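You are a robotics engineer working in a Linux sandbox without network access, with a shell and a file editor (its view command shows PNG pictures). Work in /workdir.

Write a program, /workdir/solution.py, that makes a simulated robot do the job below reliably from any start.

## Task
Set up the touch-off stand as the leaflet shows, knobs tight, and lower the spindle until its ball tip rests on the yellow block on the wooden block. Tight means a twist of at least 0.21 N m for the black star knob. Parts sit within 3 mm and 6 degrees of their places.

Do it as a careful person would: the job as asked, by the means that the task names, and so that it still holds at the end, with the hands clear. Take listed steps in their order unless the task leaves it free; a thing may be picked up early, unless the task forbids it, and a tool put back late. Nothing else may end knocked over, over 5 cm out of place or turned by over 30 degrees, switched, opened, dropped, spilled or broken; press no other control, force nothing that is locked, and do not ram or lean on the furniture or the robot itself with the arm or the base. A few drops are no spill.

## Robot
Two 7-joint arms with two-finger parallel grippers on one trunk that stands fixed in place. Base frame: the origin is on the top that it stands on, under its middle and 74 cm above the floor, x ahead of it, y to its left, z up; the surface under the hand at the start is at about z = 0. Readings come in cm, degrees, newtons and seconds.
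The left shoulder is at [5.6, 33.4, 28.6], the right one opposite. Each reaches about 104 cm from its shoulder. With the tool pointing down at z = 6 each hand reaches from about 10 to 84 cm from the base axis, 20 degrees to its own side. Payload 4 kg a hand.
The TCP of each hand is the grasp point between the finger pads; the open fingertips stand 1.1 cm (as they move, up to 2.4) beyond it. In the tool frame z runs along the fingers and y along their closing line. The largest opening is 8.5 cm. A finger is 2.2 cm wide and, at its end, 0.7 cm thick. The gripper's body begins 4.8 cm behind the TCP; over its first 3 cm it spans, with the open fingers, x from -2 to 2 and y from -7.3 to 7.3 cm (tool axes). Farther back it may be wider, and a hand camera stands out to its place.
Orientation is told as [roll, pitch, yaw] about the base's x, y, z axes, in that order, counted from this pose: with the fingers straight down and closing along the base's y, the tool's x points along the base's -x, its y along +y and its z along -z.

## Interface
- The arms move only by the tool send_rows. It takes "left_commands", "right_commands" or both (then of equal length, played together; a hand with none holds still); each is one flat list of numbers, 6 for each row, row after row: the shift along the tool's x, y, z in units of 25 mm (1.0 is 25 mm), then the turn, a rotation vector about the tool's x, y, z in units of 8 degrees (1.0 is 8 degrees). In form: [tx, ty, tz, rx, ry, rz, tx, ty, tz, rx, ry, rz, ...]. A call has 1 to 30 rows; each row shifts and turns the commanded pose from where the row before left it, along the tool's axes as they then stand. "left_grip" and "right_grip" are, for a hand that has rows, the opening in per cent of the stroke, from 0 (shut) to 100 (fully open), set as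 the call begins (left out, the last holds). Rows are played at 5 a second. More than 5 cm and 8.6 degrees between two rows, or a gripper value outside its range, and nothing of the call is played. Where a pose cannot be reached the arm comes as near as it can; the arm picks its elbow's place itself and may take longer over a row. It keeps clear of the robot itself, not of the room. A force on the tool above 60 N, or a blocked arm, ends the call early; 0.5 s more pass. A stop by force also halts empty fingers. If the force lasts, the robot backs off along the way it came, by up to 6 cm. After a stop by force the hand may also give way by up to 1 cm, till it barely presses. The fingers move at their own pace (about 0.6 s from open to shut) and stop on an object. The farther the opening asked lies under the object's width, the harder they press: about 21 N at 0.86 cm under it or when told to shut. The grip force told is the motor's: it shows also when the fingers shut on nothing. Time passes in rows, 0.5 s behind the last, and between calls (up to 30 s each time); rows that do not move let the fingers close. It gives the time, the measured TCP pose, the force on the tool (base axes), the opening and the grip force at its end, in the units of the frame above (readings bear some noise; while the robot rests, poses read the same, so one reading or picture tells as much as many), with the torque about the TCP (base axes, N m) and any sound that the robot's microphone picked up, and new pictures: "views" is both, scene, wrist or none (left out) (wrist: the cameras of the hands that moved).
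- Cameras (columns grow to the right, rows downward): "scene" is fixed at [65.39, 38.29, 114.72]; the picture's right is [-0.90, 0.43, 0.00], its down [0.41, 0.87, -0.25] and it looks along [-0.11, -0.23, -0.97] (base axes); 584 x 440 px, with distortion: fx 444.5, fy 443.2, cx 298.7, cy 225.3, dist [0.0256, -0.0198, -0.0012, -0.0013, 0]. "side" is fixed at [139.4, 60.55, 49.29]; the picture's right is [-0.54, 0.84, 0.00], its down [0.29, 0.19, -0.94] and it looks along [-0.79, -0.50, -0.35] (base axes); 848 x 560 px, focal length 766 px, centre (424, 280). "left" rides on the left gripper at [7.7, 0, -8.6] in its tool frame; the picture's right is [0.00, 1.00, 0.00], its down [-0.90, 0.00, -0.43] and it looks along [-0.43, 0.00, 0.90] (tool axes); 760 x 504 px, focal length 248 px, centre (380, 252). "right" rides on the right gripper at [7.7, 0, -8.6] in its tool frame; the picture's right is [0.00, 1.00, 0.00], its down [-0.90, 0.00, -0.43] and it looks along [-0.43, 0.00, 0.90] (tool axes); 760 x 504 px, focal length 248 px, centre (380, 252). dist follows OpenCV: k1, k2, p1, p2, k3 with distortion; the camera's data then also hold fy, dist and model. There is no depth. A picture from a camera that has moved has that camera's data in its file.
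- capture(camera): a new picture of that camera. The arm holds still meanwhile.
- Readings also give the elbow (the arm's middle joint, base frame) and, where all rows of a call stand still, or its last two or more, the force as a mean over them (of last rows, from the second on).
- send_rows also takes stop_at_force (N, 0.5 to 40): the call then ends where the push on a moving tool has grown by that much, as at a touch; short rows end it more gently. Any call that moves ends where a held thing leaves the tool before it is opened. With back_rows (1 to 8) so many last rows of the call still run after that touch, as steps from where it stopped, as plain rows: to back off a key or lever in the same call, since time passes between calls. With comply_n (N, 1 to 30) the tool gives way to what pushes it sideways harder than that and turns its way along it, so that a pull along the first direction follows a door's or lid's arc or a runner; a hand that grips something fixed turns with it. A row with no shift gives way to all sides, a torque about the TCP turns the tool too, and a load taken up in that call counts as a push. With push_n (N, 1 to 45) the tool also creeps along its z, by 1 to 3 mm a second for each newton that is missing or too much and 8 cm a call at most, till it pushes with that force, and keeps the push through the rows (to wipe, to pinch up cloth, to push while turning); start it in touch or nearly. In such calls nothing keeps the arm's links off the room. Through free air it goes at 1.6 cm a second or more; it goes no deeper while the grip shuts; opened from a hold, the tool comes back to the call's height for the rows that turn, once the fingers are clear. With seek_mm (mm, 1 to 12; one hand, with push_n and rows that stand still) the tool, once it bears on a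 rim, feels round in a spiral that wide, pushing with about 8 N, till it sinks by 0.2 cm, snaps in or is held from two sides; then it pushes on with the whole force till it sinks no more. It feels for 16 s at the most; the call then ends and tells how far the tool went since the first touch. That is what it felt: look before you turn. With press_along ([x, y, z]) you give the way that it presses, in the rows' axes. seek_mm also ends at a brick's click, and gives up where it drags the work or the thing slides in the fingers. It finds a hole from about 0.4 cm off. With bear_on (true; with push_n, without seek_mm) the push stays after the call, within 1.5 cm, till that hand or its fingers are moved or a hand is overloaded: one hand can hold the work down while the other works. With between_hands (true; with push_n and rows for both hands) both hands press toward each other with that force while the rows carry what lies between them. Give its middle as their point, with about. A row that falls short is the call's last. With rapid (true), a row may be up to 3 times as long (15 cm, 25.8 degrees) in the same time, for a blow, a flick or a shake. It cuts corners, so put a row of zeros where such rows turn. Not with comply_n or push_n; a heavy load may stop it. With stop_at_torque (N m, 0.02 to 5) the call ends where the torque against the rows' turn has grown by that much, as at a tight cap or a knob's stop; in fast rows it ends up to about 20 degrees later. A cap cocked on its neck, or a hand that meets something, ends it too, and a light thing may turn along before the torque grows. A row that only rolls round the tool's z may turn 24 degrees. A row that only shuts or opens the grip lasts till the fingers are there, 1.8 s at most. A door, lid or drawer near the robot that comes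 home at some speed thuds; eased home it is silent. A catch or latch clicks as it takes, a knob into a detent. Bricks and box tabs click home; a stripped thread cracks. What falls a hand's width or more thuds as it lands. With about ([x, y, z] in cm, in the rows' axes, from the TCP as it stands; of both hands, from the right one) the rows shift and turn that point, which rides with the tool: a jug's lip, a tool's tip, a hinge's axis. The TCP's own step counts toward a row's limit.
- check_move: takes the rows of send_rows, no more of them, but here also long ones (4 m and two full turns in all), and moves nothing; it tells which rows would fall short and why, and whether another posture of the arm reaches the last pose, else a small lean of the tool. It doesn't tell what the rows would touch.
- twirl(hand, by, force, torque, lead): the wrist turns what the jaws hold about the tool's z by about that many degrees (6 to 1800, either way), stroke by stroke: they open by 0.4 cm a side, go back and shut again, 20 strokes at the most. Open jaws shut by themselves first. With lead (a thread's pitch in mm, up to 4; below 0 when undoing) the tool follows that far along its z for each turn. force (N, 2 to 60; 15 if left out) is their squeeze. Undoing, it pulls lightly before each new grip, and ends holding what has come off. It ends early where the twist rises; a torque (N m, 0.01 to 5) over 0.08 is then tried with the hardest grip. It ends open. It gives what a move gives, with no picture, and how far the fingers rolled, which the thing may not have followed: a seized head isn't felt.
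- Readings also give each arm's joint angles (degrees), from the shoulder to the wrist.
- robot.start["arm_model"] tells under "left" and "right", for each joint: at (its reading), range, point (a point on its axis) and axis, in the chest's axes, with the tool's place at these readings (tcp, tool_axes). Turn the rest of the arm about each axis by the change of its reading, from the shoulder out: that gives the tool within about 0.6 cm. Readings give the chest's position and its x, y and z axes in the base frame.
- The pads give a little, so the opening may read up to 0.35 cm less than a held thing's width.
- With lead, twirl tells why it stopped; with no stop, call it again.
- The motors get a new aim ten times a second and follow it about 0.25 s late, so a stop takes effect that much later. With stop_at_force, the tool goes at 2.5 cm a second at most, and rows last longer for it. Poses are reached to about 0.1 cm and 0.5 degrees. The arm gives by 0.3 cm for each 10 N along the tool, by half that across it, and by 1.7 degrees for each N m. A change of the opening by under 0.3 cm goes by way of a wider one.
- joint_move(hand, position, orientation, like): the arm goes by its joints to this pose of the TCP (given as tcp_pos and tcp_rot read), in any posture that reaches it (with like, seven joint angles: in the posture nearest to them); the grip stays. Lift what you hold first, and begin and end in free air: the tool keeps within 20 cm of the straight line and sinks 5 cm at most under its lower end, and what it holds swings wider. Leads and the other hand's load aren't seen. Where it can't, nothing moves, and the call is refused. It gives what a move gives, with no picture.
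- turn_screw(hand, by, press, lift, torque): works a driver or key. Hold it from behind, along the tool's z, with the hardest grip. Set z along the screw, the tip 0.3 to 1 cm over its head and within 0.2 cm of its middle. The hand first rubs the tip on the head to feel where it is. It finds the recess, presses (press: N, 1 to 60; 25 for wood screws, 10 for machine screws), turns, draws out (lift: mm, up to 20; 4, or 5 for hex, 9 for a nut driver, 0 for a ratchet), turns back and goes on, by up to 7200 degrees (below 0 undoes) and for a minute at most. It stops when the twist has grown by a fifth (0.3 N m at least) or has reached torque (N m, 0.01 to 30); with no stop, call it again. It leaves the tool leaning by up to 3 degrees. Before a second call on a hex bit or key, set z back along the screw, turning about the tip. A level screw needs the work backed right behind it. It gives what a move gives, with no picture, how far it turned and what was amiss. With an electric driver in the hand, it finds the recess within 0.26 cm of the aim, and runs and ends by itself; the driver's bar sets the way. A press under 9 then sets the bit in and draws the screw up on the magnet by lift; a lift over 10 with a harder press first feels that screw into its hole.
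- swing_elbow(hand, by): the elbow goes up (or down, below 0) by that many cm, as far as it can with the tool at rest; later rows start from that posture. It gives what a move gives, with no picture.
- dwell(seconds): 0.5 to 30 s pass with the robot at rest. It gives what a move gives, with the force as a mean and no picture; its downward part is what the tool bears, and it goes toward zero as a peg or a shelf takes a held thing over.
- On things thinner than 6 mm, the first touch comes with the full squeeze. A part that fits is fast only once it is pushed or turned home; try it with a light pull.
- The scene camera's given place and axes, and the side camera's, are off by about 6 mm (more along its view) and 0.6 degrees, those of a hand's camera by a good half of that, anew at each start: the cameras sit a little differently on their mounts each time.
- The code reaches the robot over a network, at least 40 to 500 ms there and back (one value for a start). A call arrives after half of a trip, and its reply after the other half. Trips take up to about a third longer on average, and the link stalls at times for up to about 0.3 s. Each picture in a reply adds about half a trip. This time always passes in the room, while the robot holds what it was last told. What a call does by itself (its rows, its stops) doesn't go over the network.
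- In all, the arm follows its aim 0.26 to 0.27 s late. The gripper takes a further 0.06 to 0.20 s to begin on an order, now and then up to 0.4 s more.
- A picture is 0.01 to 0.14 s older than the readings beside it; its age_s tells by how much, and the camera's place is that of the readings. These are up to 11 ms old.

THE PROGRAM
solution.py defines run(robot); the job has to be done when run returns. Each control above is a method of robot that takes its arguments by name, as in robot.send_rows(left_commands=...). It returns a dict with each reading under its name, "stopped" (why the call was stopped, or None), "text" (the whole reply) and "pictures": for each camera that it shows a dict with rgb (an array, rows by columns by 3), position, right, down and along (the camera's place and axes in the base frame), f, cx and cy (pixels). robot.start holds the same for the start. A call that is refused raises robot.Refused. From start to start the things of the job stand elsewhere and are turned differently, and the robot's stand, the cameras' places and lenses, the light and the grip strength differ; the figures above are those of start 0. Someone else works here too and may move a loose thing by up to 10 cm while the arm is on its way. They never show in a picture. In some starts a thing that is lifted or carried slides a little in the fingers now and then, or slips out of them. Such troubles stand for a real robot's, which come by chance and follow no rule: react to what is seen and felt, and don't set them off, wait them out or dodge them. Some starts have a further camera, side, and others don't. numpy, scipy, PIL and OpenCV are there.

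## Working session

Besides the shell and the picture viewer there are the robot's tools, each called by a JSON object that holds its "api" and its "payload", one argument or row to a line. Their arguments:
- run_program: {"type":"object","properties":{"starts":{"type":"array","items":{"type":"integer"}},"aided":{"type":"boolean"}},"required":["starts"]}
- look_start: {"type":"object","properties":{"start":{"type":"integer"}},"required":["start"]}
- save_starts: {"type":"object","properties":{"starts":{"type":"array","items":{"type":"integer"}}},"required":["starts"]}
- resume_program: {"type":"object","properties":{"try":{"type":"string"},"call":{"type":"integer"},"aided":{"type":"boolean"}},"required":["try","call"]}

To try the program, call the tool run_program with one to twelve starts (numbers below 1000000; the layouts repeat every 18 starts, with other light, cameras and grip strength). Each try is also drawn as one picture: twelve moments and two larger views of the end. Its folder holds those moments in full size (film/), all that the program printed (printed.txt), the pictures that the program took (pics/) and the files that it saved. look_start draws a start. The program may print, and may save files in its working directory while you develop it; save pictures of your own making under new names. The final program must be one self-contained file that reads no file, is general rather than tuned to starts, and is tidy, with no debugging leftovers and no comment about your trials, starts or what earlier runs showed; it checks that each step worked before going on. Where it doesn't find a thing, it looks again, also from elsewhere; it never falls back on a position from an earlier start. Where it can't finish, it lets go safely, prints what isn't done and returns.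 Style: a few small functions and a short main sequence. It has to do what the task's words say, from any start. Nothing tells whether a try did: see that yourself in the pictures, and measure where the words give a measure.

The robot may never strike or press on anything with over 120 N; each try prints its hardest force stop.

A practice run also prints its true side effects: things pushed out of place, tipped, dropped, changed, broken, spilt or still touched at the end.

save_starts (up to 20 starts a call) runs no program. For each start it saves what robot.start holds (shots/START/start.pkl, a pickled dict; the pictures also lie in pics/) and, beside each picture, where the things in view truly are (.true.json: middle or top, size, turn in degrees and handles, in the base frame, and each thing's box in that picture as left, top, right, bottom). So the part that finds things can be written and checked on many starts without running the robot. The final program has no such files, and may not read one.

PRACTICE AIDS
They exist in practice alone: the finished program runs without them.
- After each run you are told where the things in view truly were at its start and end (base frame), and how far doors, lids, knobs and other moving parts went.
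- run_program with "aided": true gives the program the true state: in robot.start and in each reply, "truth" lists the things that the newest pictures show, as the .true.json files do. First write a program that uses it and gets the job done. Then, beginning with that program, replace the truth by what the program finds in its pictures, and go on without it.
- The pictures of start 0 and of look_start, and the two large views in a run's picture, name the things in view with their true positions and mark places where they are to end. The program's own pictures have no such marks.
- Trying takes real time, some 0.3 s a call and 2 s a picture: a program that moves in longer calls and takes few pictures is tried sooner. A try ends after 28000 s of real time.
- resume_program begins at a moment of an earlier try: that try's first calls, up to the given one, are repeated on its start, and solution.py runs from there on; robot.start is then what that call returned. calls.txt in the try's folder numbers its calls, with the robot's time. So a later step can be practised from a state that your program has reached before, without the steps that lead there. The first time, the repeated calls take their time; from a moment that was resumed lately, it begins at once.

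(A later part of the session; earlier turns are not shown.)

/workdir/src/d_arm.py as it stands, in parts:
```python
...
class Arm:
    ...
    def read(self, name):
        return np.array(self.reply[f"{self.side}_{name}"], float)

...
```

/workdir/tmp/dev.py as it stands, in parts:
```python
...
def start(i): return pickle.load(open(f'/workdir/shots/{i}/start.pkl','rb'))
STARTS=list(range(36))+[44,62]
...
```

```bash
cd /workdir; grep -h -E "^(lift|shut|turned|over) " runs/00[467]*/printed.txt | cut -c1-200; python - <<'E'
exec(open('/workdir/tmp/dev.py').read())
print(np.array([start(i)['pictures']['scene']['position'] for i in STARTS]).round().T)
E
grep -h -i -E "twist|rolled|stroke" runs/006*/printed.txt | cut -c1-330 | head -20; ls runs/006_start3; cat runs/006_start3/calls.txt | head -60
```

```text
shut       t13/14 p[51.73, -32.83, 4.38] e[-0.12, -0.04, -0.05, 0.1, 0.0, 0.1] q[155, -45, 145, 105, 38, 42, -26] F[-0.8, 0.0, 0.9] M[0.09, -0.37, 0.0] w5.41/28.5  
lift       t16/18 p[51.95, -32.68, 20.13] e[0.11, -0.18, -0.13, 0.1, 0.0, 0.1] q[148, -32, 134, 94, 25, 64, -17] F[0.3, 0.1, -0.5] M[-0.02, 0.03, -0.02] w5.41/28.7  
shut       t32/47 p[57.01, -5.82, 7.79] e[4.45, 6.23, -4.73, -1.01, 1.27, -7.99] q[175, -80, 89, 77, 82, 94, -79] F[0.4, -3.2, 27.5] M[-0.18, 0.01, 0.11] w0.0/21.6  
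lift       t33/50 p[56.8, -6.01, 10.75] e[4.29, 6.46, 9.25, -0.97, 0.57, -7.6] q[175, -74, 94, 76, 74, 91, -77] F[-0.6, -0.3, -0.4] M[0.02, -0.01, -0.02] w0.0/21.9  
shut       t49/73 p[29.43, -8.92, 4.3] e[-0.04, 0.13, -2.02, 0.2, 0.1, 0.1] q[175, -75, 91, 128, 79, 80, -25] F[-0.4, -0.4, 0.0] M[-0.02, -0.03, 0.01] w0.01/23.5  
lift       t51/77 p[29.69, -9.1, 23.98] e[-0.25, 0.36, -1.98, 0.2, 0.1, 0.1] q[170, -57, 68, 112, 52, 95, -12] F[0.3, -0.2, -0.1] M[0.01, -0.03, 0.0] w0.01/23.8  
shut       t68/102 p[61.44, -7.14, 7.88] e[-3.12, 8.46, -4.41, 0.2, -0.1, -1.9] q[175, -81, 90, 67, 81, 94, -64] F[-9.4, -4.1, 21.1] M[-0.1, 0.22, 0.02] w0.0/18.8  
lift       t70/106 p[61.66, -7.33, 10.35] e[-2.89, 8.64, 11.65, 0.4, -0.01, -1.9] q[175, -76, 93, 66, 76, 92, -62] F[-0.1, 0.0, 0.6] M[-0.02, 0.03, 0.0] w0.0/20.3 stopped in row 3 (right hand): the he
shut       t92/139 p[58.56, -24.08, 4.46] e[-0.04, -0.02, -0.02, -0.1, 0.1, -0.3] q[152, -78, 96, 89, 78, 84, -59] F[1.0, 0.5, 0.2] M[-0.03, 0.05, 0.02] w5.07/28.6  
lift       t94/144 p[58.54, -24.11, 22.01] e[-0.06, 0.01, -0.01, 0.0, 0.1, -0.3] q[153, -64, 86, 77, 66, 99, -53] F[0.3, -0.6, -2.9] M[-0.01, 0.03, -0.01] w5.07/28.6  
shut       t115/175 p[71.69, -19.43, 2.88] e[-0.02, 0.03, -0.18, 0.1, -0.1, -0.2] q[170, -85, 94, 50, 83, 90, 137] F[-0.6, 0.4, 2.8] M[0.03, -0.01, -0.03] w3.52/28.7  
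lift       t117/179 p[71.48, -19.48, 16.1] e[0.19, -0.03, -0.1, 0.1, -0.2, -0.2] q[173, -74, 92, 41, 79, 101, 142] F[-0.2, 0.4, -3.2] M[-0.01, -0.08, 0.0] w3.52/29.2  
shut       t18/15 p[51.85, -32.78, 4.29] e[0.0, -0.09, 0.04, -0.0, -0.1, -0.1] q[0, 40, 0, 103, 0, 36, 5] F[0.2, 0.0, 0.1] M[0.07, -0.06, 0.0] w5.38/28.3  
lift       t19/18 p[51.62, -32.74, 19.91] e[-0.23, -0.14, 0.09, -0.1, -0.2, -0.1] q[1, 26, 1, 94, 0, 60, 4] F[0.2, -0.4, -1.7] M[0.02, 0.02, -0.02] w5.38/29.2  
shut       t38/45 p[54.25, 1.23, 3.28] e[0.07, 0.06, -0.22, -0.2, -0.0, 0.1] q[35, 54, 0, 73, 0, 53, -49] F[0.1, -0.4, -0.1] M[-0.01, -0.01, -0.02] w3.96/29.4  
lift       t40/47 p[54.15, 1.3, 20.09] e[-0.05, 0.01, -0.09, -0.2, -0.0, 0.1] q[36, 43, 0, 62, 0, 75, -49] F[0.2, -0.3, -0.9] M[0.0, -0.01, -0.02] w3.96/28.8  
shut       t60/72 p[29.24, -8.88, 2.42] e[0.03, -0.06, -0.14, -0.1, 0.0, -0.3] q[44, 34, -2, 128, 4, 18, 49] F[0.3, 1.8, 2.8] M[-0.09, -0.21, -0.12] w5.39/28.6  
lift       t62/74 p[29.36, -9.02, 21.97] e[-0.13, 0.04, 0.03, 0.3, -0.0, -0.2] q[43, 10, -2, 113, 0, 57, 52] F[0.2, 0.0, -4.0] M[0.02, 0.02, 0.01] w5.39/28.8  
shut       t83/103 p[65.08, 1.19, 3.49] e[0.08, -0.04, -0.02, -0.1, -0.1, 0.2] q[30, 67, 1, 43, -1, 70, -33] F[-0.7, 0.1, 0.5] M[0.0, 0.0, 0.01] w2.95/28.8  
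lift       t85/105 p[65.08, 1.26, 22.08] e[0.07, -0.11, -0.08, -0.1, -0.1, 0.2] q[30, 62, 2, 18, -1, 100, -33] F[0.2, -0.3, -0.3] M[-0.01, -0.04, -0.02] w2.95/28.7  
shut       t284/302 p[58.6, -24.17, 4.42] e[0.0, 0.07, 0.02, 0.1, -0.0, -0.1] q[9, 47, 0, 87, 0, 46, -9] F[-0.3, -0.2, -0.3] M[0.0, 0.01, -0.03] w5.11/29.0  
lift       t286/304 p[58.44, -24.13, 22.02] e[-0.16, 0.03, -0.02, -0.3, -0.1, -0.1] q[10, 34, 0, 75, 0, 71, -10] F[-0.1, 0.6, -0.7] M[-0.01, 0.0, 0.02] w0.0/22.0 stopped in row 7 (right hand): the hel
shut       t313/332 p[71.67, -19.36, 2.83] e[0.01, 0.1, -0.13, -0.0, -0.1, -0.0] q[10, 65, -3, 48, 3, 66, 163] F[-0.1, 1.3, 2.6] M[-0.03, -0.05, -0.01] w3.57/28.3  
lift       t315/334 p[71.36, -19.4, 15.97] e[0.32, 0.04, 0.03, -0.0, -0.1, -0.1] q[11, 58, -2, 40, 2, 82, 164] F[-0.5, -0.5, -4.9] M[0.0, -0.06, -0.02] w3.57/28.2  
shut       t201/187 p[29.31, -8.87, 2.36] e[0.03, 0.01, -0.08, 0.0, 0.0, -0.1] q[45, 35, -1, 127, 2, 18, 50] F[-1.6, -0.6, 0.1] M[0.31, 0.0, 0.08] w5.4/28.9  
lift       t203/190 p[29.38, -8.78, 22.0] e[0.11, 0.1, 0.0, 0.0, 0.0, -0.0] q[42, 10, -4, 113, 1, 57, 51] F[0.2, -0.1, -4.3] M[-0.01, -0.03, 0.01] w5.4/29.1  
shut       t274/294 p[58.57, -24.08, 3.97] e[-0.03, -0.02, -0.08, 0.1, -0.1, -0.1] q[10, 48, 0, 87, 0, 45, -9] F[0.3, 0.3, -0.1] M[0.0, -0.01, 0.03] w5.09/29.0  
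lift       t276/297 p[58.66, -24.25, 22.01] e[0.06, 0.15, -0.01, 0.1, -0.1, -0.1] q[9, 34, 0, 75, 0, 71, -9] F[-0.7, 0.3, -1.2] M[-0.01, -0.02, -0.01] w5.04/27.7  
shut       t320/371 p[65.01, 1.2, 3.48] e[0.01, -0.05, -0.01, -0.0, 0.1, 0.2] q[30, 67, 1, 43, -1, 70, -33] F[0.3, 0.1, 0.0] M[-0.05, -0.01, 0.05] w2.96/28.7  
lift       t322/374 p[64.91, 1.12, 22.06] e[-0.09, 0.03, -0.06, -0.0, 0.1, 0.2] q[30, 61, 2, 21, -2, 98, -33] F[0.5, -0.7, -0.6] M[-0.02, 0.01, -0.02] w2.96/29.1  
shut       t401/476 p[71.05, -19.58, 2.67] e[0.01, -0.16, -0.07, -0.2, 0.1, -0.2] q[11, 64, -2, 50, 2, 65, 164] F[0.1, 1.3, 1.1] M[0.02, -0.13, 0.02] w3.55/29.1  
lift       t404/478 p[71.37, -19.54, 16.06] e[-0.3, -0.1, -0.06, -0.2, 0.1, -0.2] q[10, 58, -3, 40, 3, 83, 164] F[0.1, -0.2, -0.5] M[0.01, 0.03, -0.01] w0.01/20.7 stopped in row 6 (right hand): the he
turned     t409/486 p[60.21, -12.97, 30.71] e[1.29, -0.83, -2.58, 13.95, 15.36, 13.66] q[-30, 112, -145, 105, 94, 74, 176] F[0.9, 0.5, 0.6] M[0.02, -0.01, -0.04] w0.01/20.4  
[[ 65.  21.  59.  85.  96.  84.  48.  80.  61.  -2.  62. -13.  62.  -6.  -4.  15.  74.  64.  72.  48.  49.  61.  57.  36.  48.  75.  53.   1.  83.  53.  53. -11.  -7.
  -11.  50.  80.  60.  73.]
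 [ 38.  59.  13. -43. -31. -38. -53.  41. -50.  29.  35.  19.  17.  -8.   0.  25. -43.  32.  40.  54.   6. -54. -39. -37. -33.  65. -45.   7.  35.  -5.  37.   4.   5.
  -11. -46.  19. -33. -36.]
 [115. 140. 114. 110. 111. 109. 136. 114. 103. 110. 118. 140. 122. 112. 116. 116. 113. 119. 114. 146. 113. 111. 116. 113. 104. 146. 105. 111. 113. 147. 121. 113. 118.
  109. 112. 115. 107. 106.]]
['chest axes: [[1.0, 0.0, 0.0], [0.0, 1.0, 0.0], [0.0, 0.0, 1.0]]', 'fingers rolled: 720.0', 'strokes: 6']
['chest axes: [[1.0, 0.0, 0.0], [0.0, 1.0, 0.0], [0.0, 0.0, 1.0]]', 'fingers rolled: 720.0', 'strokes: 6']
['fingers rolled: 671.0', 'strokes: 6', 'stopped: the twist at the wrist rose to the torque asked for']
twirl      t271/288 p[51.19, -9.39, 17.21] e[-0.0, -0.07, 0.13, -0.53, -0.13, 112.78] q[46, 36, 30, 86, -18, 62, -126] F[-0.6, -0.2, 0.6] M[-0.02, -0.01, 0.01] w4.44/0.0 the twist at the wrist rose to the torque asked for 
calls.txt
film
film.png
log.pkl
pics
printed.txt
solution.py
1 2.1 s joint_move
2 7.8 s joint_move
3 12.5 s joint_move
4 14.0 s send_rows
5 15.8 s send_rows
6 17.6 s send_rows
7 19.4 s send_rows
8 19.5 s capture
9 22.0 s joint_move
10 23.8 s send_rows
11 25.0 s send_rows
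12 25.1 s capture
13 27.9 s send_rows
14 29.1 s send_rows
15 30.6 s send_rows
16 30.7 s capture
17 32.9 s joint_move
18 34.5 s send_rows
19 36.3 s send_rows
20 38.1 s send_rows
21 40.1 s send_rows
22 40.2 s capture
23 42.5 s joint_move
24 44.1 s send_rows
25 45.3 s send_rows
26 45.5 s capture
27 47.6 s send_rows
28 48.7 s send_rows
29 49.9 s send_rows
30 50.0 s capture
31 54.7 s joint_move
32 56.4 s send_rows
33 58.2 s send_rows
34 60.0 s send_rows
35 62.0 s send_rows
36 62.1 s capture
37 66.8 s joint_move
38 68.3 s send_rows
39 69.6 s send_rows
40 69.7 s capture
41 73.2 s send_rows
42 74.4 s send_rows
43 75.5 s send_rows
44 75.6 s capture
45 78.2 s joint_move
46 79.8 s send_rows
47 81.7 s send_rows
48 83.2 s send_rows
49 85.2 s send_rows
50 85.4 s capture
51 89.0 s joint_move
52 90.3 s send_rows
53 91.5 s send_rows
54 91.6 s capture
55 93.8 s send_rows
56 152.9 s twirl
57 153.0 s capture
58 212.4 s twirl
59 212.6 s capture
60 271.0 s twirl
```

```bash
cd /workdir; ls; ls src tmp runs; wc -l src/*.py
```

```text
__pycache__
lib0.py
lib1.py
pics
runs
shots
solution.py
src
start0
tmp
runs:
002_start0
003_start3
004_start3
006_start3
007_start3

src:
a_geom.py
b_models.py
c_view.py
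d_arm.py
e_room.py
f_plan.py

tmp:
a.png
b.png
ba.py
col.pkl
dev.py
dims.py
kin.py
list.py
m0.png
m1.png
o0.png
o1.txt
o13.png
o2.png
o2.txt
o8.png
pole.py
q.py
r.py
r2.py
rect.py
t1.py
t10.py
t11.py
t12.py
t13.py
t14.py
t15.py
t2.py
t3.py
t4.py
t5.py
t6.py
t7.py
t8.py
t9.py
v.py
x3.npy
  171 src/a_geom.py
   88 src/b_models.py
  167 src/c_view.py
  156 src/d_arm.py
  167 src/e_room.py
  153 src/f_plan.py
  902 total
```

```bash
cd /workdir; cat src/a_geom.py src/b_models.py
```

```text
"""Set up the touch-off stand as its leaflet shows.

Every thing has a model that is matched to the pictures by colour and then by its edges. Grips and arm postures are
chosen against these models. Lengths are in cm and angles in degrees; a pose is a 4 x 4 matrix in the base frame.
"""
import itertools
import warnings
from dataclasses import dataclass, field, replace
from operator import itemgetter

import cv2
import numpy as np
from numpy.linalg import inv, norm
from scipy.sparse.csgraph import dijkstra
from scipy.spatial.transform import Rotation

BOTH = (-1, 1)
RANDOM = np.random.default_rng(0)


class Trouble(Exception):
    """A step did not go as planned."""


# ---------------------------------------------------------------- poses and shapes


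def shift(x=0.0, y=0.0, z=0.0):
    """Translations; the arguments may be arrays."""
    offset = np.stack(np.broadcast_arrays(x, y, z), -1)
    pose = np.tile(np.eye(4), offset.shape[:-1] + (1, 1))
    pose[..., :3, 3] = offset
    return pose


def turn(axis, angle):
    """Rotations about 'x', 'y' or 'z'; the angle may be an array."""
    angle = np.radians(angle)
    i, j = {"x": (1, 2), "y": (2, 0), "z": (0, 1)}[axis]
    pose = np.tile(np.eye(4), np.shape(angle) + (1, 1))
    pose[..., i, i] = pose[..., j, j] = np.cos(angle)
    pose[..., j, i], pose[..., i, j] = np.sin(angle), -np.sin(angle)
    return pose


def motion(step):
    """The poses of steps, each a shift and a rotation vector."""
    pose = shift(*step[..., :3].T)
    pose[..., :3, :3] = Rotation.from_rotvec(step[..., 3:], degrees=True).as_matrix()
    return pose


def step_of(pose):
    return np.concatenate([pose[..., :3, 3], Rotation.from_matrix(pose[..., :3, :3]).as_rotvec(degrees=True)], -1)


def apply(pose, points):
    return points @ np.swapaxes(pose[..., :3, :3], -1, -2) + pose[..., None, :3, 3]


def unit(v):
    return v / np.maximum(norm(v, axis=-1, keepdims=True), 1e-9)


def tilt(z):
    """How far a unit vector with this upward part leans from straight up."""
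    return np.degrees(np.arccos(np.clip(z, -1, 1)))


def grid(*ranges):
    return np.stack(np.meshgrid(*ranges, indexing="ij"), -1).reshape(-1, len(ranges)).astype(float)


def slab(colour, z0, z1, a, b=None, r=None, x=0.0, y=0.0):
    """An upright prism with half sizes a, b and corner radius r; with a alone, a cylinder."""
    return colour, (x, y, z0, z1, a, a if b is None else b, a if r is None else r)


def outline(a, b, r, spacing):
    """Evenly spaced points and outward normals round a rounded rectangle."""
    angle = np.radians(np.r_[np.arange(0.01, 360, 4.999), 360.01])
    normal = np.c_[np.cos(angle), np.sin(angle)]
    point = np.sign(normal) * [a - r, b - r] + r * normal
    run = np.r_[0, np.cumsum(norm(np.diff(point, axis=0), axis=1))]
    at = np.linspace(0, run[-1], max(8, int(run[-1] / spacing)), endpoint=False)
    point = np.c_[np.interp(at, run, point[:, 0]), np.interp(at, run, point[:, 1])]
    return point, unit(point - np.clip(point, [r - a, r - b], [a - r, b - r]))


class Shape:
    """A solid made of prisms, painted in their order. A 'hole' is cut out; an 'any' prism has no set look."""

    def __init__(self, *slabs):
        self.colours = np.array([colour for colour, _ in slabs])
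        self.prisms = np.array([sizes for _, sizes in slabs], np.float32)
        self.hollow, self.painted = self.colours == "hole", ~np.isin(self.colours, ("hole", "any"))
        x, y, z0, z1, a, b, _ = self.prisms[~self.hollow].T
        self.low, self.high = np.min([x - a, y - b, z0], 1), np.max([x + a, y + b, z1], 1)
        self.middle, self.radius = (self.low + self.high) / 2, norm(self.high - self.low) / 2
        self.spacing = 0.1 + self.radius / 60
        ends = np.array([np.vstack([self.rim(prism, z) for z in prism[2:4]]) for prism in self.prisms] + [None], object)[:-1]
        self.hulls = [rims[:, :3] for rims in ends[~self.hollow]]
        self.points = np.vstack(self.hulls)
        self.rims = np.vstack([np.zeros((0, 6)), *ends[self.colours != "any"]])
        self.rims = self.rims[abs(self.distance(self.rims[:, :3])) < 0.006]

    def distances(self, points):
        """Signed distance of points from each prism."""
        x, y, z0, z1, a, b, r = self.prisms.T
        px, py, pz = np.moveaxis(points.astype(np.float32), -1, 0)[..., None]
        dx, dy, dz = abs(px - x) - (a - r), abs(py - y) - (b - r), np.maximum(z0 - pz, pz - z1)
        side = np.sqrt(np.maximum(dx, 0) ** 2 + np.maximum(dy, 0) ** 2) + np.minimum(np.maximum(dx, dy), 0) - r
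        return np.sqrt(np.maximum(side, 0) ** 2 + np.maximum(dz, 0) ** 2) + np.minimum(np.maximum(side, dz), 0)

    def distance(self, points):
        each = self.distances(points)
        return np.maximum(each[..., ~self.hollow].min(-1), -each[..., self.hollow].min(-1, initial=1e3))

    def rim(self, prism, z):
        """Points and tangents round a prism's end, or round a hole's mouth."""
        x, y, _, _, a, b, r = prism
        z = np.clip(z, self.low[2], self.high[2])
        point, normal = outline(a, b, r, self.spacing)
        return np.c_[point + [x, y], np.full(len(point), z), -normal[:, 1], normal[:, 0], np.zeros(len(point))]

    def edges(self, eye):
        """Points and tangents of the rims and side contours that can be seen from the eye."""
        rows = [self.rims]
        for (x, y, z0, z1, a, b, r), side in itertools.product(self.prisms[self.painted], BOTH):
            corner = np.zeros(2)
            for _ in range(2):
                ray = eye[:2] - [x, y] - corner
                angle = np.arctan2(ray[1], ray[0]) + side * np.arccos(min(1, r / norm(ray)))
                normal = np.array([np.cos(angle), np.sin(angle)])
                corner = np.sign(normal) * [a - r, b - r]
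            heights = np.arange(z0 + self.spacing / 2, z1, self.spacing)
            rows.append(np.reshape([(*(corner + r * normal + [x, y]), z, 0, 0, 1) for z in heights], (-1, 6)))
        rows = np.vstack(rows)
        sight = rows[:, None, :3] + unit(eye - rows[:, None, :3]) * np.geomspace(0.1, self.radius, 16)[:, None]
        return rows[self.distance(sight).min(1) > -0.012]

    def cast(self, eyes, count):
        """Rays from each eye at and around the shape: a point on each, and its colour ('around' for a near miss)."""
        pad = 0.5 + self.radius / 12
        spread = np.arange(count)[:, None] * [0.8192, 0.6710, 0.5497] % 1
        aims = self.low - pad + spread * (self.high - self.low + 2 * pad)
        rays = unit(aims - eyes[:, None])
        points = aims - rays * (((aims - self.middle) * rays).sum(-1, keepdims=True) + self.radius)
        nearest = np.inf
        for _ in range(20):
            gap = np.clip(self.distance(points), 0, self.radius)
            points, nearest = points + rays * gap[..., None], np.minimum(nearest, gap)
        touched = (self.distances(points) < 0.06) & ~self.hollow
        colours = self.colours[len(self.colours) - 1 - touched[..., ::-1].argmax(-1)]
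        hit = nearest < 0.05
        return np.where(hit[..., None], points, aims), np.where(hit, colours, np.where(nearest > 0.07, "around", "any"))

    def balls(self):
        """Balls (x, y, z, radius, margin) that fill the shape's box."""
        cells = np.ceil((self.high - self.low) / 1.8)
        size = (self.high - self.low) / cells
        centres = self.low + size * (grid(*map(np.arange, cells)) + 0.5)
        return np.c_[centres, np.tile([norm(size) / 2.5, 0], (len(centres), 1))]

    def moved(self, pose, axes, steps):
        """The pose after steps along and about the axes of another pose, laid through the shape's middle."""
        pivot = axes.copy()
        pivot[:3, 3] = apply(pose, self.middle[None])[0]
        return pivot @ motion(steps) @ inv(pivot) @ pose


# ---------------------------------------------------------------- the things of the job

PLATE_TOP, PIN_X, POST_X, POST_TOP = 1.4, 4.7, 8.8, 11.75
STAND = Shape(
    slab("plate", 0, PLATE_TOP, 13.5, 6, 0.2),
    slab("yellow", PLATE_TOP - 0.02, PLATE_TOP + 0.003, 6.05, 0.7, 0.02, y=-4.95),
    *[slab("white", PLATE_TOP - 0.02, PLATE_TOP, 0.43, x=12.3 * i, y=4.8 * j) for i in BOTH for j in BOTH],
    *[slab("any", PLATE_TOP, PLATE_TOP + 1.3, 0.42, x=PIN_X * i) for i in BOTH],
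    *[slab("cream", PLATE_TOP, POST_TOP, 1.2, x=POST_X * i) for i in BOTH],
    *[slab("steel", POST_TOP, POST_TOP + 1.2, 0.59, x=POST_X * i) for i in BOTH],
    *[slab("steel", POST_TOP, POST_TOP + 2.55, 0.35, x=POST_X * i) for i in BOTH])
HOLDER = Shape(slab("white", 0, 0.6, 4.15, 3, 0.3), slab("white", 0.6, 8, 2.65), slab("hole", 1, 10, 1.95))
LEAFLET = Shape(slab("any", -7, -0.1, 21, 14.85, 0.02), slab("white", -0.1, 0, 21, 14.85, 0.02))
WOOD = Shape(slab("wood", 0, 3.6, 6, 2.7, 0.2), slab("steel", 3.6, 4.1, 5.98, 2.68, 0.2),
             slab("wood", 3.5, 3.6, 3.08, 2.08, 0.05), slab("hole", 3.6, 6, 3.08, 2.08, 0.05),
             *[slab("hole", -2, 6, 0.48, x=PIN_X * i) for i in BOTH])
YELLOW = Shape(slab("yellow", 0, 1.73, 3, 2, 0.6), slab("any", 1.7, 2.39, 2.6, 1.6, 0.45),
               *[slab("yellow", 2.38, 2.4, *ring) for ring in ((2.6, 1.6, 0.45), (2.15, 1.2, 0.5), (1.92, 0.97, 0.3))])
BRIDGE = Shape(slab("blue", 0, 1.6, 10.28, 2.68, 0.2), slab("hole", -2, 4, 2.2),
               *[slab("hole", -2, 4, 0.66, x=POST_X * i) for i in BOTH])
BUSHING = Shape(slab("yellow", 0, 2.2, 2.13), slab("yellow", 2.2, 3.1, 2.52), slab("hole", -2, 5, 1.88),
                slab("hole", 2.95, 5, 2.04))
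KNOB = Shape(slab("yellow", 0, 1.3, 0.9), slab("black", 1.3, 2.37, 1.38),
             *[slab("black", 1.3, 2.37, 0.44, x=x, y=y) for x, y in 1.18 * turn("z", range(0, 360, 60))[:, :2, 0]])
SPINDLE = Shape(slab("red", 0.05, 0.58, 0.3), slab("any", 0.5, 2.2, 0.1), slab("black", 2.2, 3.25, 0.81),
                slab("any", 3.25, 4.2, 1.25), slab("steel", 4.2, 11.17, 1.8), slab("red", 9.8, 10.58, 1.82),
                slab("black", 11.17, 12.72, 1.81))


POLE = [(Shape(slab("any", 0, 5, 5.6), slab("any", 5, 12, 4), slab("any", 7.3, 10.2, 8.7, 2.7, 1, x=-1.5)), shift()),
        (Shape(slab("any", 0, 80, 2.6)), shift(z=10) @ turn("y", -10.5))]
UPRIGHT, ON_END, ON_SIDE, INVERTED = turn("y", 0), turn("y", 90), turn("x", 90), turn("y", 180)


def resting(shape, *turns):
    """Poses of the shape, turned in these ways, that lie on the plane z = 0 with its middle over the origin."""
    return np.array([shift(*-apply(way, shape.middle[None])[0, :2], -apply(way, shape.points)[:, 2].min()) @ way
                     for way in turns])


@dataclass(eq=False)
class Thing:
    name: str
    shape: Shape
    colour: str  # the colour to look for
    rests: np.ndarray  # the ways it can lie; each needs no fewer turnings than the one before
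    holds: list = ()  # where to grip it: a frame with y along the closing line, and the width there
    symmetry: int = 2  # so many turns about its z look alike
    seat: np.ndarray = None  # its place on the stand
    entry: float = 0  # how far over its seat it may first touch
    fall: float = 0  # how far over its seat it is let go
    lean: float = 40  # how far from straight down the hand may lean there
    pose: np.ndarray = None  # None while it is not known where it is
    seated: bool = False
    missed: list = field(default_factory=list)  # places where it seemed to be and was not

    def middle(self, pose=None):
        return apply(self.pose if pose is None else pose, self.shape.middle[None])[..., 0, :]

    def doubt(self, pose):
        """How much less a sighting counts if it is an unusual one, or one that has misled before."""
        misled = sum(norm(self.middle(pose) - spot) < 3 for spot in self.missed)
        return 0.1 * (pose[2, :3] @ self.rests[0, 2, :3] < 0.7) + 0.15 * misled

    def alike(self):
        return turn("z", np.arange(self.symmetry) * 360 / self.symmetry)


def parts_in_order():
    """The loose parts in the leaflet's order."""
    def knob(name, x):
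        return Thing(name, KNOB, "black", resting(KNOB, UPRIGHT, ON_END, INVERTED), [(shift(z=1.85), 3.1)], 24,
                     shift(x, 0, 13.4), entry=1, fall=0.75, lean=1)

    return [
        Thing("wooden block", WOOD, "wood", resting(WOOD, UPRIGHT, ON_END, ON_SIDE, INVERTED),
              [(shift(x, 0, 2.9), 5.4) for x in (0, 1.8)] + [(shift(z=2.05) @ ON_SIDE, 4.1)], 2,
              shift(z=PLATE_TOP), entry=1.3),
        Thing("yellow block", YELLOW, "yellow", resting(YELLOW, UPRIGHT, ON_SIDE, ON_END, INVERTED),
              [(shift(z=1.35), 4), (shift(z=1.35) @ turn("z", 90), 6)], 2, shift(z=5), entry=0.5),
        Thing("bridge", BRIDGE, "blue", resting(BRIDGE, UPRIGHT), [(shift(x, 0, 0.95), 5.36) for x in (0, 2, 5)], 2,
              shift(z=11.8), entry=2.6),
        knob("first knob", -POST_X), knob("second knob", POST_X),
        Thing("bushing", BUSHING, "yellow", resting(BUSHING, UPRIGHT, turn("y", 80), INVERTED), [(shift(z=2.65), 5.05)],
              24, shift(z=11.2), entry=2.2, fall=0.7),
        Thing("spindle", SPINDLE, "red", resting(SPINDLE, ON_END), [(shift(z=z), 3.6) for z in (9.2, 10.6)], 24,
              shift(z=7.4), entry=7, lean=100)]
```

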